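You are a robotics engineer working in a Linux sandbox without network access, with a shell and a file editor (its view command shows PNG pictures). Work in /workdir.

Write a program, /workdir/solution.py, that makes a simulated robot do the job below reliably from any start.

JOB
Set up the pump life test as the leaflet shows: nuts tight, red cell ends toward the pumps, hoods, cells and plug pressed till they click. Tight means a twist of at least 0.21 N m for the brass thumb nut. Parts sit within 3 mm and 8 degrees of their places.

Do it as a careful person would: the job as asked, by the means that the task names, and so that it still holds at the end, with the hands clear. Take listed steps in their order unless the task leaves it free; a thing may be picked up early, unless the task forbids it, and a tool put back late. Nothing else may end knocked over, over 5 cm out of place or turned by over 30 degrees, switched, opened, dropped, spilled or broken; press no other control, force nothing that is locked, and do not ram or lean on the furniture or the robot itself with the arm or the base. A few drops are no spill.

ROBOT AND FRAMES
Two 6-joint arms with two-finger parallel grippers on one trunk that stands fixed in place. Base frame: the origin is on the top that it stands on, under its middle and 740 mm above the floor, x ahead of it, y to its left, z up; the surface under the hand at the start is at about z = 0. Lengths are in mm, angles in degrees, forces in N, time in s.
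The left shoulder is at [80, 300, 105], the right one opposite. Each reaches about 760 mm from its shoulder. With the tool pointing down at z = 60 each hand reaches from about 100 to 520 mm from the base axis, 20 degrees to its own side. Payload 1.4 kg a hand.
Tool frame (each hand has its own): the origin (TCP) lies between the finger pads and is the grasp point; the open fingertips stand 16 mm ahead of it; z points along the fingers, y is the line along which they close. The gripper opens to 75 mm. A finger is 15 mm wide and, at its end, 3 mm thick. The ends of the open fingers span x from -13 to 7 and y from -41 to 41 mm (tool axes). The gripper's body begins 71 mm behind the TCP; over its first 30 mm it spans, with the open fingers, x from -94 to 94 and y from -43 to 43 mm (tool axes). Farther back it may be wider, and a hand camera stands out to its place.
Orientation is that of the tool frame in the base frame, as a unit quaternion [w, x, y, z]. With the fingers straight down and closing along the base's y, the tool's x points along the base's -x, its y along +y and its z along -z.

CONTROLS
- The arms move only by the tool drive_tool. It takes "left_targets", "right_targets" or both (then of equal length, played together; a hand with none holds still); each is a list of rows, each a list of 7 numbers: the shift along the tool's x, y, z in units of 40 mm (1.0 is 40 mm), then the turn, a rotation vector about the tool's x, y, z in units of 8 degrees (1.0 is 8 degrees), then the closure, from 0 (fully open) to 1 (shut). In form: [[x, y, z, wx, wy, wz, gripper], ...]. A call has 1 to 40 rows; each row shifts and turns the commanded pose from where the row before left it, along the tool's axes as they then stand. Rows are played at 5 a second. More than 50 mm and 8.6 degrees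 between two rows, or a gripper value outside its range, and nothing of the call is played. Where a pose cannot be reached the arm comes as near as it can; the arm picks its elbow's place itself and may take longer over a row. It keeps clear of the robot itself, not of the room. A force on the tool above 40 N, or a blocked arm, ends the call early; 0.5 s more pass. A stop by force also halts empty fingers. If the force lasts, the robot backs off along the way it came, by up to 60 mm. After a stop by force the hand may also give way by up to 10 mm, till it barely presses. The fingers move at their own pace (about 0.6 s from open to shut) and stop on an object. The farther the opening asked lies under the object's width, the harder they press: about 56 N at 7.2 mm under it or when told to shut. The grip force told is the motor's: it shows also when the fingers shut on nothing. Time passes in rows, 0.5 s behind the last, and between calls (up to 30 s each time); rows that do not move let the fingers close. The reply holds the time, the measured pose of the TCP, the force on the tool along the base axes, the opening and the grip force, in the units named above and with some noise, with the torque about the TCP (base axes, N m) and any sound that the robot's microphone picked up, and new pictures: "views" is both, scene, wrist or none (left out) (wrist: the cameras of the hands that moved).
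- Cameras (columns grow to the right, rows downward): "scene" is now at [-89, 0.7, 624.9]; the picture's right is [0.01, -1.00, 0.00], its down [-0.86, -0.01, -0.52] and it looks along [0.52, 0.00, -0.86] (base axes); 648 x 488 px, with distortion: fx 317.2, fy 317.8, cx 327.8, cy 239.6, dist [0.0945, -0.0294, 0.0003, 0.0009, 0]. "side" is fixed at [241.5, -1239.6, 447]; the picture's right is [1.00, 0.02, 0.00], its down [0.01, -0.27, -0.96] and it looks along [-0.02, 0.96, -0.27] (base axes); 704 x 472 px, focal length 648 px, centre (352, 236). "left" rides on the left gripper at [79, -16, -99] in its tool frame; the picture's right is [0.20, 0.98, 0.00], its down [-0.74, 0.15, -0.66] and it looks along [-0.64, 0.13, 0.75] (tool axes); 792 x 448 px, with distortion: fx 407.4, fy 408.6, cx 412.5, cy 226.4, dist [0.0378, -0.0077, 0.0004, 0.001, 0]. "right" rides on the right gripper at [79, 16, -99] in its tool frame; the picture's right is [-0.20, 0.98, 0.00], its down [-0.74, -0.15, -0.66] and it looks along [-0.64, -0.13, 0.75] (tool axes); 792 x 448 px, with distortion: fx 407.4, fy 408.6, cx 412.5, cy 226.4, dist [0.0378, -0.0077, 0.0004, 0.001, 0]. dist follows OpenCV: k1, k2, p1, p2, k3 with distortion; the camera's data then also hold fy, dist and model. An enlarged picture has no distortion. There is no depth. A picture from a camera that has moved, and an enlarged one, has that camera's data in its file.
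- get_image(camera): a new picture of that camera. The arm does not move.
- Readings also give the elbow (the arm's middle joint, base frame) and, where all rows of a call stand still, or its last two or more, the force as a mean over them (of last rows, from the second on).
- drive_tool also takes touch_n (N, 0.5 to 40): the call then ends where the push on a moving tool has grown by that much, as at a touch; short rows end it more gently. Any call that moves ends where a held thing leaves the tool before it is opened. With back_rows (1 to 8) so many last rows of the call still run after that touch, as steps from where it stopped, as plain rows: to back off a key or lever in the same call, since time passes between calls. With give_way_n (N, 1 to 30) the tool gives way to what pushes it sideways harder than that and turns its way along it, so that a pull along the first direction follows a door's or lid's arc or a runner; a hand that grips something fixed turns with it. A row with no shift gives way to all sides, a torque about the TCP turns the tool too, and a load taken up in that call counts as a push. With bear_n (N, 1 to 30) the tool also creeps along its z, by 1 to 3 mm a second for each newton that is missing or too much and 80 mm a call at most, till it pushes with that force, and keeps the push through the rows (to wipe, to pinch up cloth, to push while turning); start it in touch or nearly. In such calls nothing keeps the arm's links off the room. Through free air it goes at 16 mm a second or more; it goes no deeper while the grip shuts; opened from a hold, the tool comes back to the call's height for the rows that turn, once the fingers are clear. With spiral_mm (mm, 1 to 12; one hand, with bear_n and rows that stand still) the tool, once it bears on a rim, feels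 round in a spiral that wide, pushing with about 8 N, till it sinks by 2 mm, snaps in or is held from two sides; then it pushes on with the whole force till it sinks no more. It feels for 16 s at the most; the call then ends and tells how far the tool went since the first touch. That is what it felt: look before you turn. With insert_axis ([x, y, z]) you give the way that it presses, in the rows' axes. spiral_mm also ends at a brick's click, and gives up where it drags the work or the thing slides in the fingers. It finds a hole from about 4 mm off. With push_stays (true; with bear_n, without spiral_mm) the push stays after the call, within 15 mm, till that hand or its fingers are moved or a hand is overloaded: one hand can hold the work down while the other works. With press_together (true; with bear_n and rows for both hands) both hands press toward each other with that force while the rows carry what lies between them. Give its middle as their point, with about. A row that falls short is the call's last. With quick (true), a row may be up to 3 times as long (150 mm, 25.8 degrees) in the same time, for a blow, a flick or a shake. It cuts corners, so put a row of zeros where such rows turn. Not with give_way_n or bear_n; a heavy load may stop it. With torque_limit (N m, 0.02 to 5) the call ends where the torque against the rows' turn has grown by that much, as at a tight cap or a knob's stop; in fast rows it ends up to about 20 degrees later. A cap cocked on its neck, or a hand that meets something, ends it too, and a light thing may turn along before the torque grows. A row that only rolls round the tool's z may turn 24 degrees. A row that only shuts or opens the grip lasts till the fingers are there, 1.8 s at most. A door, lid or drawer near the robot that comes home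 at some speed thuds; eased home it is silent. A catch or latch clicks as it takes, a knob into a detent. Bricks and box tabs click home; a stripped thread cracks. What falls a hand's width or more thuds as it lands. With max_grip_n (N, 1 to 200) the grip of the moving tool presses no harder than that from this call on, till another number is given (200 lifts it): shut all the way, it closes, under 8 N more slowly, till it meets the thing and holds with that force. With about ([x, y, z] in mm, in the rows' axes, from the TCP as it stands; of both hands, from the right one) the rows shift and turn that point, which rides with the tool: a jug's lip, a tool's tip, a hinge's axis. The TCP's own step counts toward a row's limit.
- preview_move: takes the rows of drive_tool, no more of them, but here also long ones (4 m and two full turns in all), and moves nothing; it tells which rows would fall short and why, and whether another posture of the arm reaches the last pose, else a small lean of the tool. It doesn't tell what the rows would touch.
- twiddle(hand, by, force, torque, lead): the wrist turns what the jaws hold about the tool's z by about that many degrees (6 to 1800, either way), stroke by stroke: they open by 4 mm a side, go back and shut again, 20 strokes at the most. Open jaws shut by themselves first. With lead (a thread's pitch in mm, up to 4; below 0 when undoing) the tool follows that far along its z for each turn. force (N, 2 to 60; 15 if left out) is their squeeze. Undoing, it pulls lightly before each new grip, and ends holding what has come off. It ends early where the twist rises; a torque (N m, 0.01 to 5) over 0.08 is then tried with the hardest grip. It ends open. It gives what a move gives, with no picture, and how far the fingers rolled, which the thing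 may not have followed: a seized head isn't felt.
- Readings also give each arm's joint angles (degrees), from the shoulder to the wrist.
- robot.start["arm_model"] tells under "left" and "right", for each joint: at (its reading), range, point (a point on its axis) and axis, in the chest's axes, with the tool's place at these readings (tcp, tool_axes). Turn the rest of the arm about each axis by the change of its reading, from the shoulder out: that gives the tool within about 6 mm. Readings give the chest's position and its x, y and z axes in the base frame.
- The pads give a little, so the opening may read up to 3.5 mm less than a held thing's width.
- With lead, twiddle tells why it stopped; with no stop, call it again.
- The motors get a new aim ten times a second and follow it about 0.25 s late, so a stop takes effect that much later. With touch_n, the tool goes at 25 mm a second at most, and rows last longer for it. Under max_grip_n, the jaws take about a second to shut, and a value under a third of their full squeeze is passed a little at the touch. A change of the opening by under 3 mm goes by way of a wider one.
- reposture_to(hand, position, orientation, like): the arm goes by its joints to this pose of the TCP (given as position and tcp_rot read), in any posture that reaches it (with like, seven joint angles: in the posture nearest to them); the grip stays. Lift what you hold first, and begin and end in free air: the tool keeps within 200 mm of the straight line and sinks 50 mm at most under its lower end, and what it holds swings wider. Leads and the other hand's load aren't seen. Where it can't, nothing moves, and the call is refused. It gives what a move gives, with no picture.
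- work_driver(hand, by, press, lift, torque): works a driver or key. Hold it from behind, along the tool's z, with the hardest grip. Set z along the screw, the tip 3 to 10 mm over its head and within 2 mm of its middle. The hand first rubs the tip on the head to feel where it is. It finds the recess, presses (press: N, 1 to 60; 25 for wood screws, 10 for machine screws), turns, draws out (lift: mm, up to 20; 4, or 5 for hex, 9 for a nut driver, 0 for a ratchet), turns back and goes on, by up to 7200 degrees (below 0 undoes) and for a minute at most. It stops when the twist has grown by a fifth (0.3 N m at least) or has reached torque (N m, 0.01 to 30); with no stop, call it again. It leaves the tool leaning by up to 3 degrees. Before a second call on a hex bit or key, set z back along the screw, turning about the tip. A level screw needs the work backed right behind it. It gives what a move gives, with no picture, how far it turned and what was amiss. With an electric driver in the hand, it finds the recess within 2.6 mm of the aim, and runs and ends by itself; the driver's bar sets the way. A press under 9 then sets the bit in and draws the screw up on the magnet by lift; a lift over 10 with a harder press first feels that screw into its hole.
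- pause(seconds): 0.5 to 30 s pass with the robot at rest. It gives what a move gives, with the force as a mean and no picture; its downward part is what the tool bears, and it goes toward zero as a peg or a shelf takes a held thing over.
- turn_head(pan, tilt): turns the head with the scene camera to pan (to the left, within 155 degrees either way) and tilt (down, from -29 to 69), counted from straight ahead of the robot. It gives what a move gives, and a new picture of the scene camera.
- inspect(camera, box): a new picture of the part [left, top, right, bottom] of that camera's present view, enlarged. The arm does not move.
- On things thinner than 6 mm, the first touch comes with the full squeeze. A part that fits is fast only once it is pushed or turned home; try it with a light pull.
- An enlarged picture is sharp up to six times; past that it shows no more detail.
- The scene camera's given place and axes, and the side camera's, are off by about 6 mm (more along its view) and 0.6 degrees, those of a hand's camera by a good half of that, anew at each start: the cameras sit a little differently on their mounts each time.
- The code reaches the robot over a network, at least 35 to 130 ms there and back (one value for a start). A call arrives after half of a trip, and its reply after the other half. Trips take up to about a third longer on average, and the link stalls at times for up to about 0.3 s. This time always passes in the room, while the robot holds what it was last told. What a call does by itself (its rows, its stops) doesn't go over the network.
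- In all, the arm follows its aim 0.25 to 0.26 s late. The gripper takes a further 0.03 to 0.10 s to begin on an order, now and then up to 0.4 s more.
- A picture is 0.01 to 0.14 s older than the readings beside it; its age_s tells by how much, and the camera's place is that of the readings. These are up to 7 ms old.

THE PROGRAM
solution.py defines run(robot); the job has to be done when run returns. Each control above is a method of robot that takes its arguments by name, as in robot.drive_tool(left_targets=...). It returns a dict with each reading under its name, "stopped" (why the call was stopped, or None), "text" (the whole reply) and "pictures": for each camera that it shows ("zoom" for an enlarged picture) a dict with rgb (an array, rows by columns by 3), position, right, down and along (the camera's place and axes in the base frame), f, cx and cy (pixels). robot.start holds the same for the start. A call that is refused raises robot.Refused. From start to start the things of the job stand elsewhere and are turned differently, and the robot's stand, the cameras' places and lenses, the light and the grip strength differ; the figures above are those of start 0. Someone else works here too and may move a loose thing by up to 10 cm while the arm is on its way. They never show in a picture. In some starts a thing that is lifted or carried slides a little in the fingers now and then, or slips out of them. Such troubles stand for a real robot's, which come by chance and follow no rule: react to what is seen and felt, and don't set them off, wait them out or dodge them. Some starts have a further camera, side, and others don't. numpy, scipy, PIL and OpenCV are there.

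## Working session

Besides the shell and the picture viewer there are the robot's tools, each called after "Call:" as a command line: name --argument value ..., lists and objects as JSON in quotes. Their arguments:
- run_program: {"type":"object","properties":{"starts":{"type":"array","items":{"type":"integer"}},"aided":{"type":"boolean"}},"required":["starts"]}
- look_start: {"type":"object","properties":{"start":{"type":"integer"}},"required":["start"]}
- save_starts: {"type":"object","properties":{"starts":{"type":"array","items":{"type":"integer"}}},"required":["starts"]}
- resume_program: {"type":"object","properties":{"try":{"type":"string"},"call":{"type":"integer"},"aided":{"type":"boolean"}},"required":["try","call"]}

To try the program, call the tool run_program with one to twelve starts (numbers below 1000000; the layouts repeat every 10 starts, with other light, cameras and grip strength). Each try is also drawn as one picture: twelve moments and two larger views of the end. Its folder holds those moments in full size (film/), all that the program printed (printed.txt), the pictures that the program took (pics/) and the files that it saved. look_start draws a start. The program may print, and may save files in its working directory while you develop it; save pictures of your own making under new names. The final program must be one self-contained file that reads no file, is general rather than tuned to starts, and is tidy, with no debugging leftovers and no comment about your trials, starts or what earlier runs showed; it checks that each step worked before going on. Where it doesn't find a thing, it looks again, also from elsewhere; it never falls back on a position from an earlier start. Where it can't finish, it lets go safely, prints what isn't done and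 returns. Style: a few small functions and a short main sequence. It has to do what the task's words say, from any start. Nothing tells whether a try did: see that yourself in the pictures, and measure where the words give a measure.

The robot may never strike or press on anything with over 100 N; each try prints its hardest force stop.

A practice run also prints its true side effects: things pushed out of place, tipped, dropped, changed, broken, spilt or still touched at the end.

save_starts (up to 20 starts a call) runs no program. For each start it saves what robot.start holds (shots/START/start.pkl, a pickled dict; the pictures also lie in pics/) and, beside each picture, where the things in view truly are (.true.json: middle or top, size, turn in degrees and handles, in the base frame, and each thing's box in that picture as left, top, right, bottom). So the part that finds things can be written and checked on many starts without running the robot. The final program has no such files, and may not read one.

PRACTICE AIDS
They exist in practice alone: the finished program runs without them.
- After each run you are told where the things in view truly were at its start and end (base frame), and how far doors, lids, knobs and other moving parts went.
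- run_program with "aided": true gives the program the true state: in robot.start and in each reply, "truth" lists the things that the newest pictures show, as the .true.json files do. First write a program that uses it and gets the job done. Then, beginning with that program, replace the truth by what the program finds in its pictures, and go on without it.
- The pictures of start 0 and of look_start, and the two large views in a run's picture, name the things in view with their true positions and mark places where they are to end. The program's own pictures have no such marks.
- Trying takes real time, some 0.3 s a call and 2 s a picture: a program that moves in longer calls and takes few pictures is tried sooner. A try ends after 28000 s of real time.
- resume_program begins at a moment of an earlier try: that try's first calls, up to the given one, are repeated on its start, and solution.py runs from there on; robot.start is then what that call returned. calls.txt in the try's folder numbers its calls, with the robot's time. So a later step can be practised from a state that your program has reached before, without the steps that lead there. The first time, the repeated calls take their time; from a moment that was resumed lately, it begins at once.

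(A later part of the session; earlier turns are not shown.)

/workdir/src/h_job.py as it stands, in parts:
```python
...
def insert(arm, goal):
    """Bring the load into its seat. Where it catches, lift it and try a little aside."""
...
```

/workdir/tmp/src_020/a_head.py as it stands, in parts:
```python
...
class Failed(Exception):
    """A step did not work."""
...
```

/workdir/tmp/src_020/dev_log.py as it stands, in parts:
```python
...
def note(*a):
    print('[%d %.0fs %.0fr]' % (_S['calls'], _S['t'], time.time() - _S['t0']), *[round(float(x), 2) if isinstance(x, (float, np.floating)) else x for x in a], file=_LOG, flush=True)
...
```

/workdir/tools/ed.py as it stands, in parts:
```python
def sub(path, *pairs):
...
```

```bash
cd /workdir && cat src/f_bench.py src/g_plan.py
```

```text
# ---------------------------------------------------------------- the bench

def blobs(view, mask, height, least, most):
    """The patches of a mask with an area in that range, as level poses with x along their length."""
    mask = cv2.morphologyEx(mask.astype(np.uint8) * view.valid, cv2.MORPH_OPEN, np.ones((2, 2), np.uint8))
    _, labels, stats, middles = cv2.connectedComponentsWithStats(mask)
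    depths = apply(inv(view.pose), view.at_height(middles, height))[:, 2]
    areas = stats[:, cv2.CC_STAT_AREA] * (depths / view.f) ** 2
    for label in np.flatnonzero((depths > 0) & (least < areas) & (areas < most)):
        points = view.at_height(np.argwhere(labels == label)[:, ::-1], height)
        length = np.linalg.eigh(np.cov(points[:, :2].T))[1][:, 1]
        yield pose(points.mean(0), turn(UP * bearing(length)))


def fit_part(view, kind, guess, doubt, blockers=(), depth=0.05):
    """Fit an upright part that is within doubt mm of a guess, and within depth mm of its height."""
    reach = doubt * view.f / norm(view.pose[:3, 3] - guess[:3, 3])
    return Fit(view, guess, kind.pieces, [doubt, doubt, depth, 0.05, 0.05, 0.05 if kind.round else 5], reach, blockers)


def sightings(view, kind):
    """Fits of the parts of a kind that rest in view."""
    height, least, most = kind.patch
    guesses = []
    for mask in kind.masks(*cv2.split(view.rgb)):
        for blob in blobs(view, mask, kind.rests[0] + height, least, most):
            if all(norm(blob[:2, 3] - guess[:2, 3]) > 4 for guess in guesses):
                guesses += [spun(level(blob, kind.rests[0]), yaw) for yaw in ((0, 180) if kind is CELL else [0])]
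    fits = [fit_part(view, kind, guess, 14) for guess in guesses]
    return [fit for fit in fits if fit.support > 0.67]


def stray_sightings(view, kind, solids, known):
    """Fits of parts of a kind that lie anyhow among the solids, but for those at the known poses."""
    _, least, most = kind.patch
    fits, seen = [], []
    for mask, floor in itertools.product(kind.masks(*cv2.split(view.rgb)), (20, 60, 105)):
        for blob in blobs(view, mask, floor, least / 3, most * 1.5):
            place = blob[:3, 3]
            support = distances(np.array([[*place, 10]]), solids)[0]
            if -16 < support < 25 and all(norm(place - other) > 8 for other in seen):
                seen.append(place)
                reach = 16 * view.f / norm(view.pose[:3, 3] - place)
                fits += [Fit(view, guess, kind.pieces, [12, 12, 8, 10, 10, 12], reach, solids)
                         for guess in kind.falls(raised(blob, -5))]
    fits = [fit for fit in fits if fit.support > 0.6 and lies_free(kind, fit.pose, solids, 12)
            and fit.count > max(20, 0.45 * len(outline(view, fit.pose, kind.pieces)[0]))
            and all(view.apart(kind.middle(fit.pose), kind.middle(frame)) > 7 for frame in known)]
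    return sorted(fits, key=lambda fit: -fit.merit)


def follow(views, kind, guess, spread, solids):
    """Fits of a part in those of the views that show it, each beginning where the last one ended."""
    for view in views:
        fit = Fit(view, guess, kind.pieces, spread, 30, solids)
        note("examine", fit.support, fit.count, fit.pose[:3, 3], fit.pose[:3, 2], change_to(fit.pose, guess))  #DEV
        if fit.support > 0.5 and fit.count > 15:
            guess, spread = fit.pose, fit.spread()
            yield fit


def resting_pose(views, kind, guess, spread, solids):
    """How a part near a guess lies, judged by views from several sides, or None if they show none."""
    fits = list(follow(views, kind, guess, spread, solids))
    if fits:
        guess, spread = fits[-1].pose, fits[-1].spread()
    length = guess[:3, 2 if kind.round else 0]
    guesses = kind.falls(pose(kind.middle(guess), turn(UP * bearing(length))))
    spread = spread + np.diag([3, 3, 3, 10, 10, 12]) ** 2
    series = [fits, *(list(follow(views, kind, guess, spread, solids)) for guess in guesses)]
    series = [fits for fits in series if len(fits) > 1 and max(fit.support for fit in fits) > 0.65
              and lies_free(kind, fits[-1].pose, solids, 9)]
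    return max(series, key=lambda fits: sum(fit.merit for fit in fits))[-1].pose if series else None


def lies_free(kind, frame, solids, gap):
    """Whether a part at that pose would be within a gap of the table or the solids, and not sunk in them."""
    points = apply(frame, np.r_[kind.bulk, (kind.bulk + kind.bulk.mean(0)) / 2])
    return -3.5 < distances(np.c_[points, np.zeros(len(points))], solids).min() < gap


def colour_balance(fits):
    """Gains that make the fixture's plate a medium grey."""
    spots = box((-50, -30, -10, 70), (-100, -50, 0, 50, 100), [12])
    seen = []
    for fit in fits:
        points = apply(fit.pose, spots)
        pixels = fit.view.project(points)
        free = fit.view.shows(pixels)
        for frame, pieces in [(fit.pose, FIXTURE), *fit.view.blockers]:
            free &= ~hidden(fit.view.pose[:3, 3], points, frame, pieces)
        seen += list(fit.view.colours(pixels[None])[0][free])
    return 120 / np.median(seen, 0)


class Bench:
    """What stands where on the table, and the head camera that watches it."""

    def __init__(self, robot):
        self.robot = robot
        self.overview = View(robot.start["pictures"]["scene"])
        self.balance, self.correction = 1.0, np.eye(4)
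        self.fixture = None
        self.assembly = list(FIXTURE)  # with the parts that are seated on it
        self.parts = []  # the loose ones
        self.trays, self.first_places = [], []
        self.upset = set()  # the kinds of which a part may have fallen
        self.last_held = []  # the place over which a hand last had a part
        self.open_seats = {kind: list(kind.seats) for kind in KINDS}

    def solids(self, without=None):
        return [(pose(), ROBOT), *self.trays, *self.things(without)]

    def things(self, without=None):
        return [(self.fixture, [LEAFLET, *self.assembly]),
                *[(part.pose, part.kind.pieces) for part in self.parts if part is not without]]

    def loose(self, kind):
        return [part for part in self.parts if part.kind is kind]

    def known(self, kind):
        """The poses of the seated and the loose parts of a kind."""
        filled = kind.seats[:len(kind.seats) - len(self.open_seats[kind])]
        return [self.fixture @ seat for seat in filled] + [part.pose for part in self.loose(kind)]

    def lacks(self, kind):
        return len(self.loose(kind)) < len(self.open_seats[kind])

    def next_seat(self, kind):
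        return self.fixture @ self.open_seats[kind][0]

    def fit_in_seat(self, view, kind):
        fit = fit_part(view, kind, self.next_seat(kind), 1, self.things(), depth=5)
        note("SEATED", kind.name, fit.support, change_to(fit.pose, self.next_seat(kind)), fit.count)  #DEV
        return fit

    def fill_seat(self, kind):
        seat = self.open_seats[kind].pop(0)
        self.assembly += [Piece(apply(seat, piece.points), piece.cue, piece.faces is not None) for piece in kind.pieces]

    def look(self, middle, radius):
        """An enlarged picture of the head camera round a point."""
        pixels = self.overview.project(apply(inv(self.correction), lathe([(radius, 0)]) + middle))
        low, high = np.maximum(pixels.min(0), 0), np.minimum(pixels.max(0), self.overview.size)
        reply = self.robot.inspect(camera="scene", box=[int(v) for v in (*low, *high)])
        view = View(reply["pictures"]["zoom"], self.balance)
        view.pose = self.correction @ view.stated
        note_view(view, self)  #DEV
        return view

    def fit_fixture(self, view):
        """The best match of the fixture to any four red terminals in a row."""
        reds = np.array([blob[:3, 3] for blob in blobs(view, PLUG.masks(*cv2.split(view.rgb))[0], 26, 120, 700)])
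        fits = []
        for left, right in itertools.permutations(reds, 2):
            four = np.linspace(left, right, 4)
            if (left[1] > right[1] and abs(norm(left - right) - 150) < 12
                    and norm(four[:, None] - reds, axis=2).min(1).max() < 6):
                guess = pose(four.mean(0), turn(UP * (bearing(left - right) - 90))) @ pose([5, 0, -26])
                fits.append(Fit(view, guess, FIXTURE, [15, 15, 15, 1.5, 1.5, 2], 15))
        return max((fit for fit in fits if fit.support > 0.45), key=lambda fit: fit.support, default=None)

    def find_fixture(self):
        """Find the fixture, and by it the error in the head camera's place."""
        for pan in (0, 10, -10):
            if pan:
                self.overview = View(self.robot.turn_head(pan=pan, tilt=56)["pictures"]["scene"])
            rough = self.fit_fixture(self.look([300, 10 * pan, 0], 270))
            fit = rough and self.fit_fixture(self.look(rough.pose[:3, 3], 170))
            if fit:
                self.fixture = level(fit.pose)
                self.correction = self.fixture @ inv(fit.pose)
                self.balance = colour_balance([fit])
                note("fixture", fit.support, change_to(fit.pose, np.eye(4)), self.balance)  #DEV
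                return
        raise Failed("the fixture was not found")

    def survey(self):
        """Find the upright loose parts anew. Gives the pictures."""
        views = [self.look(middle, 260) for middle in ([400, 0, 0], [290, 200, 0], [290, -200, 0])]
        self.parts = []
        self.enter(views)
        return views

    def note_layout(self):
        """Remember where the parts stand, and the trays under them, which are square to the fixture."""
        self.first_places = [part.pose[:3, 3] for part in self.parts]
        self.trays = [(pose(level(part.pose)[:3, 3], self.fixture[:3, :3]), part.kind.tray)
                      for part in self.parts if part.kind.tray]

    def enter(self, views):
        """Add the loose parts in these pictures that are not yet known."""
        for kind in KINDS:
            fits = [fit for view in views if self.open_seats[kind] for fit in sightings(view, kind)]
            for fit in sorted(fits, key=lambda fit: -fit.count * fit.support):
                middle = np.r_[fit.pose[:2, 3], 0, 0] + [[0, 0, 6, 0], [0, 0, fit.pose[2, 3] + 3, 0]]
                if distances(middle, [(pose(), ROBOT), *self.things()], -50).min() > 4:
                    self.parts.append(Part(kind, level(fit.pose, kind.rests[0])))
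        note("parts", [(p.kind.name, *p.pose[:2, 3].round().astype(int).tolist()) for p in self.parts])  #DEV

    def refind(self, view, part, doubt):
        """Correct a part's pose by a close picture of it, unless other things hide it."""
        kind, others = part.kind, self.things(part)
        if len(outline(view, part.pose, kind.pieces, others)[0]) < 25:
            return
        if part.stray:
            fit = Fit(view, part.pose, kind.pieces, [1.5, 1.5, 0.5, 1, 1, 2], 15, others + self.trays)
        else:
            ray = part.pose[:3, 3] - self.overview.pose[:3, 3]
            axes = np.c_[np.diag([1, 1, 0.3, 0.05, 0.05, 3]), np.r_[ray / norm(ray) * doubt, 0, 0, 0]]
            rough = Fit(view, part.pose, kind.pieces, axes @ axes.T, 2.7 * doubt, others).pose
            height = min(kind.rests, key=lambda rest: abs(rest - rough[2, 3]))
            guess = level(pose(view.at_height(view.project(rough[:3, 3]), height), rough[:3, :3]), height)
            fit = fit_part(view, kind, guess, 3, others)
        note("refind", kind.name, fit.support, fit.count, "moved", change_to(fit.pose, part.pose), "z", (fit.pose if part.stray else rough)[2, 3])  #DEV
        if fit.support < 0.38 or fit.count < 15:
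            raise Failed(f"the {kind.name} is no longer where it was")
        part.pose = fit.pose


# ---------------------------------------------------------------- planning

HOVER = 8  # the gap left under the fingers or the load before they go down


@dataclass
class Move:
    """An arm takes a part with a grasp and brings it to a goal."""
    cost: float
    arm: Arm = None
    part: Part = None
    grasp: np.ndarray = None
    goal: np.ndarray = None
    final: bool = True  # whether the goal is the part's seat


def cheapest(moves):
    return min(moves, key=lambda move: move.cost, default=Move(np.inf))


def headroom(kind):
    """How far above its grasp the open hand is clear of a part."""
    return kind.height - kind.tips + HOVER


def best_move(arm, part, start, goal, leans, depth):
    """The easiest way for an arm to bring a part from start to goal in one grasp."""
    kind, solids = part.kind, arm.bench.solids(part)
    yaws = np.arange(-180, 180, 15 if kind.round else 180)
    best = Move(np.inf)
    for rank, lean in enumerate(leans):
        if best.cost < 1 + rank / 2:
            break
        grasps = [kind.grasp(yaw, lean) for yaw in yaws]
        taking = arm.strain([start @ grasp for grasp in grasps], headroom(kind), kind.width + 8, solids)
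        if np.isinf(taking.min()):
            continue
        leaving = arm.strain([goal @ grasp for grasp in grasps], depth + HOVER, kind.width + 5, solids)
        while True:
            first, second = [np.argmin(taking + leaving)] * 2 if kind is CELL else (taking.argmin(), leaving.argmin())
            cost = taking[first] + leaving[second] + rank / 2
            if cost >= best.cost:
                break
            if not arm.may_reach(start @ grasps[first], headroom(kind)):
                taking[first] = np.inf
            elif not arm.may_reach(goal @ grasps[second], depth + HOVER):
                leaving[second] = np.inf
            else:
                best = Move(cost, arm, part, grasps[first], spun(goal, yaws[second] - yaws[first]))
    return best


def free_spots(bench, part, radius=35):
    """Places on the table, the roomiest first, where a part can be put down to be gripped anew."""
    grid = box(range(120, 330, 15), range(-300, 301, 15), [8])
    room = distances(np.c_[grid, np.full(len(grid), radius)], bench.solids(part), -100)
    spots = []
    for index in np.argsort(norm(grid - [220, 0, 0], axis=1) / 30 - room):
        if room[index] > 0 and all(norm(grid[index] - spot) > 90 for spot in spots):
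            spots.append(grid[index])
    return spots[:6]


def rests_for(kind, grasp, spots, tilt):
    """The poses on these spots in which a part, held with that grasp, has that tilt."""
    axis = grasp[2, :3]
    upright = np.degrees(np.arctan2(-axis[0], -axis[2]))
    return [kind.resting(attitude(yaw, upright - np.copysign(tilt, upright)) @ grasp[:3, :3].T, spot)
            for spot in spots for yaw in range(-180, 180, 30)]


def usual_move(arms, parts):
    """The easiest move of an upright part to its seat, else to a spot from which it can get there."""
    bench, kind = arms[0].bench, parts[0].kind

    def to_seat(part, start):
        leans = kind.leans[:1] if kind.thread else kind.leans
        return cheapest(best_move(arm, part, start, bench.next_seat(kind), leans, kind.depth) for arm in arms)

    best = cheapest(to_seat(part, part.pose) for part in parts)
    if best.cost < 5 or kind is BAR:
        return best
    for part in parts:
        for spot, yaw in itertools.product(free_spots(bench, part), range(0, 360, 360 if kind.round else 30)):
            rest = kind.resting(turn(UP * yaw), spot)
            onward = to_seat(part, rest).cost + 1
            if onward < best.cost:
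                move = cheapest(best_move(arm, part, part.pose, rest, kind.leans, 10) for arm in arms)
                best = cheapest([best, replace(move, cost=move.cost + onward, final=False)])
    return best


def toppled_grasps(kind, frame):
    """Grasps across a round part that stands on its head or lies, then also skewed away from a neighbour."""
    yaws, rolls = ((0, 180), (0, 12, -12, 23, -23)) if tilt_of(frame) < 165 else (range(0, 360, 30), [0])
    leans, places = (0, 15, -15, 30, -30, 38, 46, -36), np.arange(kind.tips + 5, 5, -12)
    for yaw, roll, lean, along in itertools.product(yaws, rolls, leans, places):
        axes = turn(frame[:3, 2] * roll) @ attitude(bearing(frame[:3, 2]) + yaw, lean)
        skew = 4 * axes[2, 1]
        yield inv(frame) @ pose(apply(frame, UP * along) - axes @ (PAD + [0, skew, abs(skew)]), axes)


def turning_moves(arm, part, start, tilt):
    """All moves by which an arm can bring a toppled part from start to rest at that tilt."""
    kind, bench = part.kind, arm.bench
    solids, spots = bench.solids(part), free_spots(bench, part, max(35, kind.height * 0.7))
    grasps = [grasp for grasp in toppled_grasps(kind, start) if abs(180 - tilt_of(grasp) - tilt) < 62]
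    taking = arm.strain([start @ grasp for grasp in grasps], headroom(kind), kind.width + 8, solids)
    taking += [6 * abs((start @ grasp)[2, 1]) for grasp in grasps]
    seats = [] if tilt or kind.thread else [spun(bench.next_seat(kind), yaw) for yaw in range(0, 360, 15)]
    for index in taking.argsort()[:min(8, np.isfinite(taking).sum())]:
        grasp = grasps[index]
        for goals, depth, final in ((seats, kind.depth, True), (rests_for(kind, grasp, spots, tilt), 10, False)):
            leaving = arm.strain([goal @ grasp for goal in goals], depth + HOVER, kind.width + 5, solids)
            yield from (Move(taking[index] + cost + 5 * (not final), arm, part, grasp, goal, final)
                        for goal, cost in zip(goals, leaving) if cost < np.inf)


def righting_move(arms, part, start, tilts=(0, 12, 90, 102, 180)):
    """The move that sets a toppled part up, else lays it so that further moves can."""
    for index, tilt in enumerate(tilts):
        moves = sorted((move for arm in arms for move in turning_moves(arm, part, start, tilt)),
                       key=lambda move: move.cost)
        for move in moves[:25]:
            if (move.arm.may_reach(start @ move.grasp, headroom(part.kind))
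                    and move.arm.may_reach(move.goal @ move.grasp, 10 + HOVER)
                    and (tilt < max(45, tilt_of(start) - 45)
                         or righting_move(arms, part, move.goal, tilts[:index // 2 * 2]).arm)):
                return move
    return Move(np.inf)


def clearing_move(arms, parts):
    """The move that takes a loose neighbour, the nearest that can be gripped, away from these parts."""
    bench = arms[0].bench
    apart = {other: min(norm((other.pose - part.pose)[:2, 3]) for part in parts) for other in bench.parts
             if other not in parts and not other.stray and other.kind is not BAR}
    for other in sorted(apart, key=apart.get):
        rests = [other.kind.resting(other.pose[:3, :3], spot) for spot in free_spots(bench, other, 50)]
        move = cheapest(best_move(arm, other, other.pose, rest, other.kind.leans, 10)
                        for rest in rests for arm in arms if apart[other] < 90)
        if move.arm:
            return replace(move, final=False)
    return Move(np.inf)


def next_move(arms, bench, kind):
    """The best move with a loose part of a kind. Fallen ones go first, unless they are hard to get at."""
    parts = bench.loose(kind)
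    if not parts:
        raise Failed(f"no loose {kind.name} was found")
    waiting = [part for part in parts if not part.stray]
    for caution in (1.4, 0.4):
        for arm in arms:
            arm.caution = caution
        best = cheapest(righting_move(arms, part, part.pose) if kind.round and tilt_of(part.pose) > 25
                        else usual_move(arms, [part]) for part in parts if part.stray)
        if waiting and best.cost > 15:
            best = cheapest([best, usual_move(arms, waiting)])
        if best.arm:
            return best
    best = clearing_move(arms, parts)
    if best.arm:
        return best
    raise Failed(f"no {kind.name} can be gripped")
```

```bash
cd /workdir && cat src/h_job.py src/dev_log.py exp/h_drop.py
```

```text
# ---------------------------------------------------------------- handling

def best_opening(arm, part, hand):
    """The opening that keeps the fingers farthest from a part and from its neighbours."""
    gaps = part.kind.width + np.arange(7, 17, 3)
    return min(gaps, key=lambda gap: arm.strain([hand], 0, gap, arm.bench.solids())[0])


def grip(arm, part, hand):
    """Close the fingers on a part. Where they meet its tray go a little higher, where nothing, lower."""
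    opening = best_opening(arm, part, hand)
    for attempt in range(3):
        arm.set_fingers(opening)
        if attempt == 0:
            arm.settle(raised(hand, headroom(part.kind)), along=5)
            arm.glide(raised(hand, 1))
        arm.settle(hand)
        arm.set_fingers(0, 40)
        note("gripped", part.kind.name, arm.gap, arm.squeeze, change_to(arm.hand, hand))  #DEV
        excess = arm.gap + 1 - part.kind.width
        if abs(excess) < 2:
            arm.bench.parts.remove(part)
            arm.load, arm.hold = part, inv(arm.hand) @ part.pose
            arm.hold[1, 3] = 0
            return
        hand = raised(hand, 1.8 * np.sign(excess))
    raise Failed(f"the fingers missed the {part.kind.name}")


def take(arm, part, grasp):
    """Look where the part is now, and grip it."""
    for doubt in (12, 4, 4):
        over = raised(part.pose @ grasp, headroom(part.kind))
        arm.opening = best_opening(arm, part, part.pose @ grasp)
        arm.reach(arm.model.joints(over))
        arm.bench.refind(arm.look(), part, doubt)
        shift = norm((part.pose @ grasp - over)[:2, 3])
        if shift > 15:
            raise Failed(f"the {part.kind.name} has been moved")
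        if shift < 4:
            break
    grip(arm, part, part.pose @ grasp)


def lift(arm):
    start, name = arm.hand, arm.load.kind.name
    for height in (18, 28):
        arm.glide(raised(start, height))
        if arm.hand[2, 3] > start[2, 3] + 6:
            return
    arm.load = None
    raise Failed(f"the {name} does not come up")


def line_up(arm, goal):
    """Bring the load near a pose, and see where it and the fixture truly are."""
    arm.reach(arm.model.joints(goal @ inv(arm.hold)))
    for _ in range(3):
        view = arm.look()
        arm.check_drift(view)
        arm.check_hold(view)
        miss = change_to(goal, arm.hand @ arm.hold)
        note("line up", miss)  #DEV
        if norm(miss[:2]) < 3.5 and norm(miss[3:]) < 1.5:
            return
        arm.glide(goal @ inv(arm.hold))
        arm.swing_out(arm.joints_for(goal @ inv(arm.hold)))
    if norm(change_to(goal, arm.hand @ arm.hold)[:3]) > 12:
        raise Failed(f"the {arm.load.kind.name} has run into something")


def press(arm, goal, till_click=False):
    """Push the load down, ever harder, till it is home. Tells whether it got there."""
    hand, foot = goal @ inv(arm.hold), arm.hold[:3, 3]
    if arm.hand[2, 3] > hand[2, 3] + 2:
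        arm.glide(hand, 4)
    for force in (5, 9, 13, 17, 22) if till_click else (5, 9, 13):
        arm.push(hand, foot, [force - 2, force, force])
        above = arm.hand[2, 3] - hand[2, 3]
        home = arm.clicks and above < 4 if till_click else above < 2.5
        if home:
            break
    if force > 5:
        arm.push(hand, foot, [4])
    note("PRESSED", arm.load.kind.name, home, force, change_to(arm.hand @ arm.hold, goal))  #DEV
    return home


def insert(arm, goal):
    """Bring the load into its seat. Where it catches, lift it and try a little aside."""
    kind = arm.load.kind
    rise = kind.depth + HOVER - kind.mouth
    for attempt in range(14):
        if attempt % 2 == 0:
            line_up(arm, raised(goal, kind.depth + HOVER))
        hand = raised(goal, kind.mouth) @ inv(arm.hold)
        to_wrist = bearing(apply(hand, WRIST) - goal[:3, 3])  # a touch bends the hand the other way
        aside = [0.5, 0, 0] + turn(UP * attempt * 137) @ [0.5 * attempt ** 0.5 * (attempt > 1), 0, 0]
        hand = pose(turn(UP * to_wrist) @ aside) @ hand
        arm.clicks = 0
        sunk = arm.dip(hand, apply(arm.hold, kind.marks), rise - 1, 8)
        note("DIP", kind.name, attempt, sunk, change_to(arm.hand @ arm.hold, goal))  #DEV
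        if sunk > 2.2 and press(arm, raised(goal, kind.thread), kind.clicks):
            return
        arm.look()  #DEV
        arm.glide(raised(hand, rise), 6)
    raise Failed(f"the {kind.name} does not go into its place")


def release(arm, opening):
    """Open the fingers without pulling at what they hold."""
    arm.load = None
    arm.move([arm.joints])
    arm.set_fingers(opening)


def let_go(arm, kind):
    hand = arm.hand
    release(arm, kind.width + 9)
    arm.glide(raised(hand, headroom(kind)))


def put_down(arm, spot):
    part = arm.load
    line_up(arm, raised(spot, 10 + HOVER))
    if not press(arm, spot):
        raise Failed(f"something is in the way of the {part.kind.name}")
    part.pose = spot
    arm.bench.parts.append(part)
    let_go(arm, part.kind)


# ---------------------------------------------------------------- nuts

TIGHT = 0.48  # N m as the motors tell it: the 0.21 asked for, the joints' friction and a margin
RUNNING_GRIP = 30  # light enough to slip before the thread is harmed


def yaw_round(arm, goal):
    return bearing((inv(goal) @ arm.hand)[:3, 1]) - 90


def wind(arm, goal, yaws, push=0, **options):
    """Turn the hand round a nut's axis through these yaws. Tells whether the nut stopped it."""
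    postures = [arm.joints_for(raised(goal, 2) @ NUT.grasp(yaw, 0)) for yaw in yaws]
    stop = arm.play(arm.aims([joints + lead_for(joints, PAD, -UP * push) for joints in postures]),
                    quick=True, **options)
    if stop and "torque" not in stop and "left the tool" not in stop:
        raise Failed(f"the {arm.name} arm was stopped: {stop}")
    return bool(stop)


def stroke_yaws(arm, goal):
    """The yaws round a nut that the wrist allows, clockwise, and the index of the present one."""
    now = yaw_round(arm, goal)
    yaws = np.array([yaw for yaw in now - arm.joints[5] + np.arange(132, -133, -11)
                     if leeway(arm.joints_for(goal @ NUT.grasp(yaw, 0))) > 3])
    if len(yaws) < 6:
        raise Failed(f"the {arm.name} wrist cannot turn the nut")
    return yaws, np.argmin(abs(yaws - now))


def regrip(arm, goal, share, force):
    """Let go of the nut and grip it anew, at that share of a stroke."""
    release(arm, NUT.width + 11)
    yaws, now = stroke_yaws(arm, goal)
    first = int(share * len(yaws))
    wind(arm, goal, np.linspace(yaws[now], yaws[first], 2 + abs(now - first) // 2))
    arm.settle(raised(goal, 2) @ NUT.grasp(yaws[first], 0), across=2.5, along=2)
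    arm.set_fingers(0, force)
    if abs(arm.gap - NUT.width) > 4:
        raise Failed("the nut is not on its stud")


def tighten(arm, goal):
    """Turn the nut in small steps with a hard grip. Tells whether the twist came well over the one asked."""
    regrip(arm, goal, 0.35, 200)
    start = yaw_round(arm, goal)
    for angle in range(3, 70, 3):
        if wind(arm, goal, [start - angle] * 4):
            break
        note("tighten", angle, arm.torque, arm.gap)  #DEV
        if arm.torque[2] > TIGHT:
            return True
    return False


def screw(arm, goal):
    """Run the nut down its stud till it meets the bar, then tighten it."""
    arm.set_fingers(0, RUNNING_GRIP)
    for stroke in range(22):
        yaws, now = stroke_yaws(arm, goal)
        met = wind(arm, goal, yaws[now:], push=3, torque_limit=0.15)
        note("stroke", stroke, len(yaws[now:]), met, change_to(arm.hand, goal)[:3], arm.torque, arm.force, arm.gap)  #DEV
        if (met or arm.torque[2] > 0.3 or stroke > 13) and tighten(arm, goal):
            return
        regrip(arm, goal, 0, RUNNING_GRIP)
    raise Failed("the nut does not get tight")


# ---------------------------------------------------------------- the job

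def seat(arm, goal):
    """Bring the gripped part home, let go, and see that it stays there."""
    kind, bench = arm.load.kind, arm.bench
    if kind.thread and norm((arm.load.pose - goal)[:2, 3]) < 5:
        goal = level(arm.load.pose, goal[2, 3])
    else:
        lift(arm)
        insert(arm, goal)
    if kind.thread:
        screw(arm, goal)
    let_go(arm, kind)
    view = arm.look()
    arm.check_drift(view)
    fit = bench.fit_in_seat(view, kind)
    if fit.support < 0.3 or fit.pose[2, 3] > goal[2, 3] + 4.5:
        raise Failed(f"the {kind.name} does not sit in its place")
    bench.fill_seat(kind)


def carry_out(move):
    arm = move.arm
    arm.tried.append(move.part.pose @ move.grasp)
    take(arm, move.part, move.grasp)
    arm.tried.append(move.goal @ move.grasp)
    try:
        if move.final:
            seat(arm, move.goal)
            arm.tried.clear()
        else:
            lift(arm)
            put_down(arm, move.goal)
    except Failed:
        arm.bench.upset.add(move.part.kind)
        raise
    arm.park()


def back_off(arm):
    """Open the fingers unless they carry a part, and raise the hand a little."""
    if not arm.load and arm.opening == 0:
        release(arm, arm.gap + 12)
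    for _ in range(3):
        posture = arm.above(arm.hand, 30)
        if arm.hand[2, 3] > 130 or posture is None:
            return
        arm.glide(arm.model.tool(posture))
        if effort(arm.joints, posture) < 0.5:
            break
        arm.aim = arm.joints
    arm.swing_out(arm.joints)


def set_aside(arm):
    """Put the load, if there is one, down wherever that is easiest."""
    part, bench = arm.load, arm.bench
    if not part:
        return
    grasp = inv(arm.hold)
    tilt = 90 if tilt_of(grasp) < 118 else 0
    rests = [part.pose] if part.kind is BAR else rests_for(part.kind, grasp, free_spots(bench, part), tilt)
    best = rests[arm.strain([rest @ grasp for rest in rests], 20, part.kind.width + 5, bench.solids()).argmin()]
    arm.tried.append(best @ grasp)
    put_down(arm, best)


def withdraw(arm):
    """After a failed step: get the hand free and empty, and park it."""
    for step in (back_off, set_aside, set_aside, Arm.park, set_aside, Arm.park):
        try:
            step(arm)
        except Failed as trouble:
            print(f"While withdrawing, {trouble}.")
            note("FAILED withdraw", trouble)  #DEV


def look_round(arms, point, turns):
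    """Pictures of a point from these directions, or others, by the nearer hand unless it is at that arm's foot."""
    near, far = arms[::1 if point[1] > 0 else -1]
    own = [(near, far, yaw, 0) for yaw in (*turns, -80, 80, -108, 108)]
    across = [(far, near, yaw, 30) for yaw in (*turns, -28, 28)]
    options = own + across if norm(off_foot(pose(point))) > 170 else across + own
    wanted = len(turns)
    for arm, other, yaw, lean in options:
        posture = arm.viewpoint(point, bearing(point - arm.model.foot[:3, 3]) + yaw, lean, point[2] + 70)
        if wanted and posture is not None:
            other.park()
            with contextlib.suppress(Failed):
                view = arm.look_from(posture)
                arm.check_drift(view)
                wanted -= 1
                yield view


def examine(arms, part, spread):
    """Look at a part from three sides to see how it lies. Tells whether it is there."""
    kind, bench = part.kind, arms[0].bench
    views = list(look_round(arms, kind.middle(part.pose), (-55, 0, 55)))
    frame = resting_pose(views, kind, part.pose, spread, bench.trays + bench.things(part))
    if frame is not None:
        part.lie(frame)
    note("EXAMINED", kind.name, len(views), frame is not None, kind.middle(part.pose), part.pose[:3, 2], part.stray)  #DEV
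    return frame is not None


def find_fallen(kind, arms, bench, overviews):
    """Look for the missing parts of a kind in the next seat, near where one was last held, then all over."""
    fits = [bench.fit_in_seat(view, kind) for view in look_round(arms, bench.next_seat(kind)[:3, 3], (-20, 20))]
    if fits and min(fit.support for fit in fits) > 0.45:
        bench.parts.append(Part(kind, fits[0].pose, stray=True))
    places = [*bench.last_held, *box((190, 370), (-220, 0, 220), [0])]
    views = itertools.chain(overviews, (view for place in places for view in look_round(arms, place, (-40, 40))))
    examined = []
    while bench.lacks(kind) and (view := next(views, None)):
        limit = len(examined) + 3
        for fit in stray_sightings(view, kind, bench.trays + bench.things(), bench.known(kind)):
            middle = kind.middle(fit.pose)
            if bench.lacks(kind) and len(examined) < limit and all(norm(middle - other) > 12 for other in examined):
                note("stray", fit.support, fit.count, middle, fit.pose[:3, 2])  #DEV
                examined.append(middle)
                bench.parts.append(Part(kind, fit.pose))
                if not examine(arms, bench.parts[-1], fit.spread()):
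                    bench.parts.pop()


def search(kind, arms, bench):
    """Find the loose parts, and of this kind also those that may have fallen."""
    overviews = bench.survey()
    for part in bench.loose(kind):
        if kind in bench.upset and all(norm(part.pose[:3, 3] - place) > 8 for place in bench.first_places):
            examine(arms, part, np.eye(6) * 16)
    if bench.lacks(kind):
        find_fallen(kind, arms, bench, overviews)
    for arm in arms:
        arm.park()


def fit_all(kind, arms, bench):
    """Seat all parts of a kind. After a failed step, clear the hands and begin anew with a look."""
    failures = 0
    while bench.open_seats[kind]:
        try:
            checkpoint(arms, bench)  #DEV
            search(kind, arms, bench)
            move = next_move(arms, bench, kind)
            note("MOVE", kind.name, move.arm.name, move.final, move.cost, move.part.pose[:3, 3], move.goal[:3, 3], "lean", np.degrees(np.arcsin(-move.grasp[2, 0])))  #DEV
            carry_out(move)
        except Failed as trouble:
            note("FAILED", trouble, [f.name for f in traceback.extract_tb(trouble.__traceback__)])  #DEV
            for arm in arms:
                withdraw(arm)
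            failures += 1
            if failures > 7:
                raise
            print(f"Trying again, as {trouble}.")


def prepare(robot, bench):
    """Clear the head camera's view, find the fixture and the parts, and calibrate the arms."""
    arms = [Arm(robot, bench, name) for name in ("left", "right")]
    for arm in arms:
        rising = [arm.above(arm.hand, height) for height in (15, 30, 50, 70)]
        arm.move(paced([arm.aim, *rising, PARKED * [arm.side, 1, 1, 1, 1, 1]]))
    bench.find_fixture()
    bench.survey()
    bench.note_layout()
    for arm in arms:
        arm.calibrate()
        arm.park()
    return arms


def run(robot):
    bench = Bench(robot)
    try:
        arms = prepare(robot, bench)
        for kind in KINDS:
            fit_all(kind, arms, bench)
        print("The pump life test is set up.")
    except (Failed, robot.Refused) as trouble:
        note("GIVEUP", trouble)  #DEV
        left = ", ".join(f"{len(seats)} {kind.name}" for kind, seats in bench.open_seats.items() if seats)
        print(f"Stopped, as {trouble}. Not fitted: {left}.")
    bench.look(bench.fixture[:3, 3] + [30, 0, 30], 170)  #DEV
    note("ALLDONE", {k.name: len(v) for k, v in bench.open_seats.items() if v})  #DEV
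import pickle, time, traceback
np.set_printoptions(precision=2, suppress=True, linewidth=250)
_LOG = open('log.txt', 'w'); _VIEWS = open('views.pkl', 'wb'); _S = dict(calls=0, t=0, t0=time.time())
def note(*a):
    print('[%d %.0fs %.0fr]' % (_S['calls'], _S['t'], time.time() - _S['t0']), *[round(float(x), 2) if isinstance(x, (float, np.floating)) else x for x in a], file=_LOG, flush=True)
def note_reply(arm, r):
    _S['t'] = r.get('time_s', 0)
    extra = {k: v for k, v in r.items() if not k.startswith(('left_', 'right_', 'chest', 'head', 'time_s', 'text', 'pictures', 'arm_model', 'truth')) and 'joints allow' not in k and v is not None}
    if extra: note('   REPLY', extra, 'F', arm.force, 'M', arm.torque, 'gap', arm.gap)
    elif norm(arm.force) > 16: note('   force', arm.force)
_PENDING = []
def flush_views():
    for n, v, e in _PENDING: pickle.dump(dict(call=n, pose=v.pose, stated=v.stated, **e), _VIEWS)
    _VIEWS.flush(); _PENDING.clear()
def note_view(view, o):
    flush_views(); b = getattr(o, 'bench', o); view.call = _S['calls']
    _PENDING.append((_S['calls'], view, dict(balance=o.balance, name=getattr(o, 'name', 'zoom'), gap=getattr(o, 'gap', None), mount=o.model.mount if hasattr(o, 'model') else None, fixture=getattr(b, 'fixture', None), seats={k.name: len(v) for k, v in b.open_seats.items()},
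        hold=getattr(o, 'hold', None), load=o.load.kind.name if getattr(o, 'load', None) else None, parts=[(p.kind.name, p.pose) for p in getattr(b, 'parts', [])])))
class _Counting:
    def __init__(s, r): s._r = r; s.start = r.start; s.Refused = r.Refused
    def __getattr__(s, n):
        f = getattr(s._r, n)
        def g(**k):
            _S['calls'] += 1
            return f(**k)
        return g
_run = run
def run(robot):
    try: _run(_Counting(robot))
    except Exception: note('CRASH', traceback.format_exc())
    finally: flush_views(); note('END')
_STATES = {}
def checkpoint(arms, bench):
    ov = bench.overview
    _STATES[_S['calls']] = dict(ov=dict(f=ov.f, centre=ov.centre, size=ov.size, pose=ov.pose, stated=ov.stated), b={k: getattr(bench, k) for k in ('balance', 'correction', 'fixture', 'last_held')}, trays=[(p, len(t)) for p, t in bench.trays],
        parts=[(p.kind.name, p.pose) for p in bench.parts], filled={k.name: len(k.seats) - len(bench.open_seats[k]) for k in KINDS},
        arms=[dict(errors=a.model.errors, a={k: getattr(a, k) for k in ('balance', 'drift', 'opening', 'aim', 'slack')}) for a in arms])
    pickle.dump(_STATES, open('states.pkl', 'wb'))
if 'STATE' in globals():
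    _run0 = _run
    def _run(robot):
        st = dict(robot.start); st['pictures'] = dict(scene=dict(f=1, cx=1, cy=1, rgb=np.zeros((9, 9, 3), np.uint8), right=[1, 0, 0], down=[0, 1, 0], along=[0, 0, 1], position=[0, 0, 0]))
        if 'left_position' not in st: st.update({k: v for k, v in robot.pause(seconds=0.5).items() if k != 'pictures'})
        robot.start = st; _run0(robot)
    def prepare(robot, bench):
        import base64
        call, s = pickle.loads(base64.b64decode(STATE)); _S['calls'] += call
        vars(bench.overview).update(s['ov']); vars(bench).update(s['b']); K = {k.name: k for k in KINDS}
        bench.trays = [(p, PUMP.tray if n == 2 else BAR.tray) for p, n in s.get('trays', [(bench.fixture @ pose([160, 0, 0]), 3)] + [(bench.fixture @ pose([x, y, 0]), 2) for x in (80, 140) for y in (220, 280)])]
        for n, c in s['filled'].items():
            for _ in range(c): bench.fill_seat(K[n])
        arms = [Arm(robot, bench, name) for name in ("left", "right")]
        for a, d in zip(arms, s['arms']): a.model.adopt(d['errors']); vars(a).update(d['a'])
        return arms
# test harness: lets go of parts in mid-carry.  DROPS = {kind: count}; LAST = the last kind to fit
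_travel = Arm.travel; _dropped = set()
def travel(self, target):
    k = self.load and self.load.kind
    key = k and (k.name, len(self.bench.open_seats[k]))
    if k and key not in _dropped and sum(n == k.name for n, _ in _dropped) < DROPS.get(k.name, 0) and effort(self.aim, target) > 2:
        rng = np.random.default_rng(int(abs(self.joints.sum()) * 1e4))
        _dropped.add(key); way = next(filter(self.allows, self.ways_to(target))); n = rng.integers(1, len(way))
        rows = self.rows(way[:n + 2]); R = rows[self.name + '_targets']
        for r in R[n:]: r[6] = 1 - (k.width + 3) / 75
        self.drift = np.eye(4); self.read(self.robot.drive_tool(**rows)); self.aim = self.joints
        note('DROP', k.name, n, len(way), (self.hand @ self.hold)[:3, 3])
        self.load = None; self.gap = k.width
        raise Failed('TEST ' + k.name)
    _travel(self, target)
Arm.travel = travel
_fit_all = fit_all
_nm = next_move; _stuck = {}
class Stuck(Exception): pass
def next_move(arms, bench, kind):
    try: return _nm(arms, bench, kind)
    except Failed as e:
        _stuck[kind.name] = _stuck.get(kind.name, 0) + 1
        if _stuck[kind.name] > 1: raise Stuck(str(e))
        raise
def fit_all(kind, arms, bench):
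    i = KINDS.index(kind)
    if i > [k.name for k in KINDS].index(LAST) or (i < 5 and any(bench.open_seats[k] for k in KINDS[:min(i, 3)])): return
    try: _fit_all(kind, arms, bench)
    except (Failed, Stuck) as e:
        note('GIVEUP', kind.name, e); print('GIVEUP', kind.name, e)
        for a in arms: withdraw(a)
```

```bash
cd /workdir && cat exp/plan1.py && cat tools/ed.py && cat tools/fails.sh && cat tools/stats.py && diff -r tmp/src_019 src | grep -c '^[<>]'
```

```text
exec(open('/workdir/exp/off.py').read())
import time
class Rb:
    start=pickle.load(open('shots/0/start.pkl','rb')); n=0
    def preview_move(**k): Rb.n+=1; assert len(list(k.values())[0])<=40; return dict(text='every row is in reach')
for s in sys.argv[1:]:
    rs=records(f'runs/014_start{s}')[2:5]; b=Bench(Rb); b.fixture=rs[0]['fixture']; b.enter([view_of(r) for r in rs]); b.note_trays()
    arms=[Arm(Rb,b,n) for n in ('left','right')]; print('==',s,len(b.parts)); line=''
    for a in arms:
        way=paced([a.aim,*[a.above(a.hand,h) for h in (15,30,50,70)],PARKED*[a.side,1,1,1,1,1]]); print(np.array([a.model.tool(q)[2,3] for q in way]).round(),a.room(way,75,b.solids()).min()); a.aim=way[-1]; a.opening=50
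    for k in KINDS:
        line+='\n '+k.name
        while b.open_seats[k]:
            t=time.time(); Rb.n=0
            for a in arms: a.verdicts={}
            try: m=next_move(arms,b,k); fin=m.final
            except Failed as e: line+=' FAIL '+str(e); b.fill_seat(k); continue
            line+=' [%s%s %s L%d c%.1f p%d%s]'%(m.arm.name[0],'' if fin else ' via%s'%m.goal[:2,3].astype(int),m.part.pose[:2,3].astype(int),round(np.degrees(np.arcsin(-m.grasp[2,0]))),m.cost,Rb.n,' %.0fs'%(time.time()-t) if time.time()-t>2 else '')
            if fin: b.parts.remove(m.part); b.fill_seat(k)
            else: m.part.pose=m.goal
    print(line[1:])
def sub(path, *pairs):
    path='/workdir/src/'+path; s=open(path).read()
    for a,b in zip(pairs[::2],pairs[1::2]):
        if isinstance(a,tuple):
            assert s.count(a[0])==1,(path,a[0],s.count(a[0])); i=s.index(a[0]); j=s.index(a[1],i+1) if a[1] else len(s); s=s[:i]+b+s[j:]
        else:
            assert s.count(a)==1,(path,a,s.count(a)); s=s.replace(a,b)
    open(path,'w').write(s)
for d in /workdir/runs/$1*; do echo "== ${d##*start} $(grep ALLDONE $d/log.txt)"; grep -E -A${2:-0} "FAILED|GIVEUP|CRASH" $d/log.txt | grep -v '^--' | sed -e "s/'fit_all', //; s/'carry_out', //; s/, approached as far as the arm can//; s/; the commanded pose is now the measured one//; s/'//g" | cut -c1-200 | awk '!/withdraw the/ || c++<2'; done
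import sys,glob,re,collections,numpy as np
np.set_printoptions(precision=2,suppress=True,linewidth=220)
S=collections.defaultdict(list)
num=lambda s:[float(x) for x in re.findall(r'-?\d+\.?\d*',s)]
for d in sum([sorted(glob.glob(f'runs/{a}*')) for a in sys.argv[1:]],[]):
    for l in open(d+'/log.txt'):
        m=re.match(r'\[\d+ \d+s \d+r\] (SEATED|DIP|PRESSED|gripped|refind) (\w+) (.*)',l)
        if m: S[m[1],m[2]].append(num(m[3].replace('True','1').replace('False','0')))
for k in 'socket pump bar nut hood cell plug'.split():
    if not S['DIP',k]: continue
    a,d,p,g,r=(np.array(S[w,k]) for w in ('SEATED','DIP','PRESSED','gripped','refind'))
    print(k,'n',len(a),'dips by attempt',np.bincount(d[:,0].astype(int)),'press fails',(p[:,0]==0).sum(),'force',dict(collections.Counter(p[:,1].astype(int).tolist())),'gap',np.percentile(g[:,0],[0,50,100]),'refind',np.sort(r[:,0])[:6])
    if len(a): print('    seated support',np.percentile(a[:,0],[0,10,50]),'xy max',abs(a[:,1:3]).max(0),'z',np.percentile(a[:,3],[0,50,100]),'pressed z',np.percentile(p[p[:,0]>0,4],[0,50,100]))
284
```

```bash
cd /workdir && grep -n "LIMITS =" -A1 tmp/src_019/d_kin.py && grep -n "def joints_at" -A14 tmp/src_019/d_kin.py && grep -h "MOVE bar" runs/019_*/log.txt && for f in runs/019_*/log.txt; do grep -h "travel \[" $f | sed 's/.*travel \[//; s/\].*//' | awk '{print $3}' | sort -n | head -1; done
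```

```text
4:LIMITS = np.array([[-148, 148], [-88, 118], [-88, 85], [-178, -2], [-88, 88], [-118, 118]])
5-STIFFNESS = np.array([80, 80, 80, 10, 10, 10])  # N m per radian
25:def joints_at(tool):
26-    """Inverse of tool_pose. A pose beyond reach gives an elbow beyond its limit."""
27-    x, y, z = apply(tool, WRIST)
28-    heading = bearing((x, y))
29-    m = turn(-UP * heading) @ tool[:3, :3] @ DOWN
30-    pitch, sway, roll = np.arctan2(m[0, 2], m[2, 2]), -np.arcsin(m[1, 2]), np.arctan2(m[1, 0], m[1, 1])
31-    out, up = np.hypot(x, y) - 20 + 74 * np.sin(pitch), z - 105 + 74 * np.cos(pitch)
32-    upper, fore, span = 264, np.hypot(245, 60), np.hypot(out, up)
33-    bend = np.arccos(np.clip((span ** 2 - upper ** 2 - fore ** 2) / (2 * upper * fore), -1, 1))
34-    shoulder = np.arctan2(out, up) - np.arctan2(fore * np.sin(bend), upper + fore * np.cos(bend))
35-    elbow = bend - np.arctan2(245, 60) if span < upper + fore - 12 else -np.pi
36-    return np.r_[heading, np.degrees([shoulder, elbow, pitch - shoulder - elbow, sway, roll])]
37-
38-
39-def leeway(joints):
[338 460s 426r] MOVE bar left True 3.79 [466.87   3.58  14.  ] [346.59   1.49  80.  ] lean 22.0
[394 481s 452r] MOVE bar left True 2.72 [421.54  40.86  14.  ] [301.5   41.04  80.  ] lean 22.0
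[332 437s 399r] MOVE bar left True 3.74 [462.68  -5.39  14.  ] [342.6   -7.13  80.  ] lean 22.0
[314 428s 396r] MOVE bar right True 3.77 [467.89  -4.21  14.  ] [345.25  -7.13  80.  ] lean 22.0
[347 427s 413r] MOVE bar left True 2.7 [428.26  41.85  14.  ] [308.32  42.27  80.  ] lean 22.0
[327 447s 408r] MOVE bar left True 3.82 [473.85  46.09  14.  ] [353.75  46.51  80.  ] lean 22.0
[343 447s 413r] MOVE bar left True 3.86 [467.5   -5.39  14.  ] [347.44  -4.07  80.  ] lean 22.0
[350 473s 440r] MOVE bar right True 4.28 [463.03  -9.06  14.  ] [343.07  -8.78  80.  ] lean 22.0
[318 425s 389r] MOVE bar right True 3.97 [471.59  -3.86  14.  ] [351.52  -3.9   80.  ] lean 22.0
[327 436s 406r] MOVE bar right True 3.62 [476.33  -5.16  14.  ] [356.15  -5.94  80.  ] lean 22.0
-42.91
-31.09
-46.02
-45.29
-33.27
-42.64
-41.18
-49.13
-47.73
-44.37
```

```bash
cd /workdir && cp -r src tmp/src_021b && python3 - <<'E'
import sys; sys.path.insert(0,'tools')
from ed import sub
sub('h_job.py',
'''    failures = 0
    while bench.open_seats[kind]:
        try:
            checkpoint''','''    failures = 0
    for _ in range(24):
        try:
            checkpoint''',
'''        except Failed as trouble:
            note("FAILED", trouble,''','''        except (Failed, bench.robot.Refused) as trouble:
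            note("FAILED", trouble,''',
'''            print(f"Trying again, as {trouble}.")
''','''            print(f"Trying again, as {trouble}.")
        if not bench.open_seats[kind]:
            return
    raise Failed(f"a {kind.name} cannot be brought to its place")
''',
'''        except Failed as trouble:
            print(f"While withdrawing''','''        except (Failed, arm.robot.Refused) as trouble:
            print(f"While withdrawing''')
E
sed -i 's/note_trays/note_layout/' exp/plan1.py; ls runs | grep 014; python3 tools/build.py && time python3 exp/plan1.py $(ls runs | grep 014_ | sed 's/.*start//' | head -10) 2>&1 | cut -c1-260
```

```text
014_start200
014_start201
014_start202
014_start203
014_start204
014_start205
014_start206
014_start207
014_start208
014_start209
014_start210
014_start211
1832 lines
Still running in the background as job /tmp/bash_jobs.1000/96cffbfb4c90 (pid 8200).
```

```bash
cat /tmp/bash_jobs.1000/96cffbfb4c90/stdout | tail -40; ps aux | grep plan1 | head
```

```text
014_start200
014_start201
014_start202
014_start203
014_start204
014_start205
014_start206
014_start207
014_start208
014_start209
014_start210
014_start211
1832 lines
agent     8236  0.0  0.0   4320  2620 ?        S    23:33   0:00 grep plan1
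```

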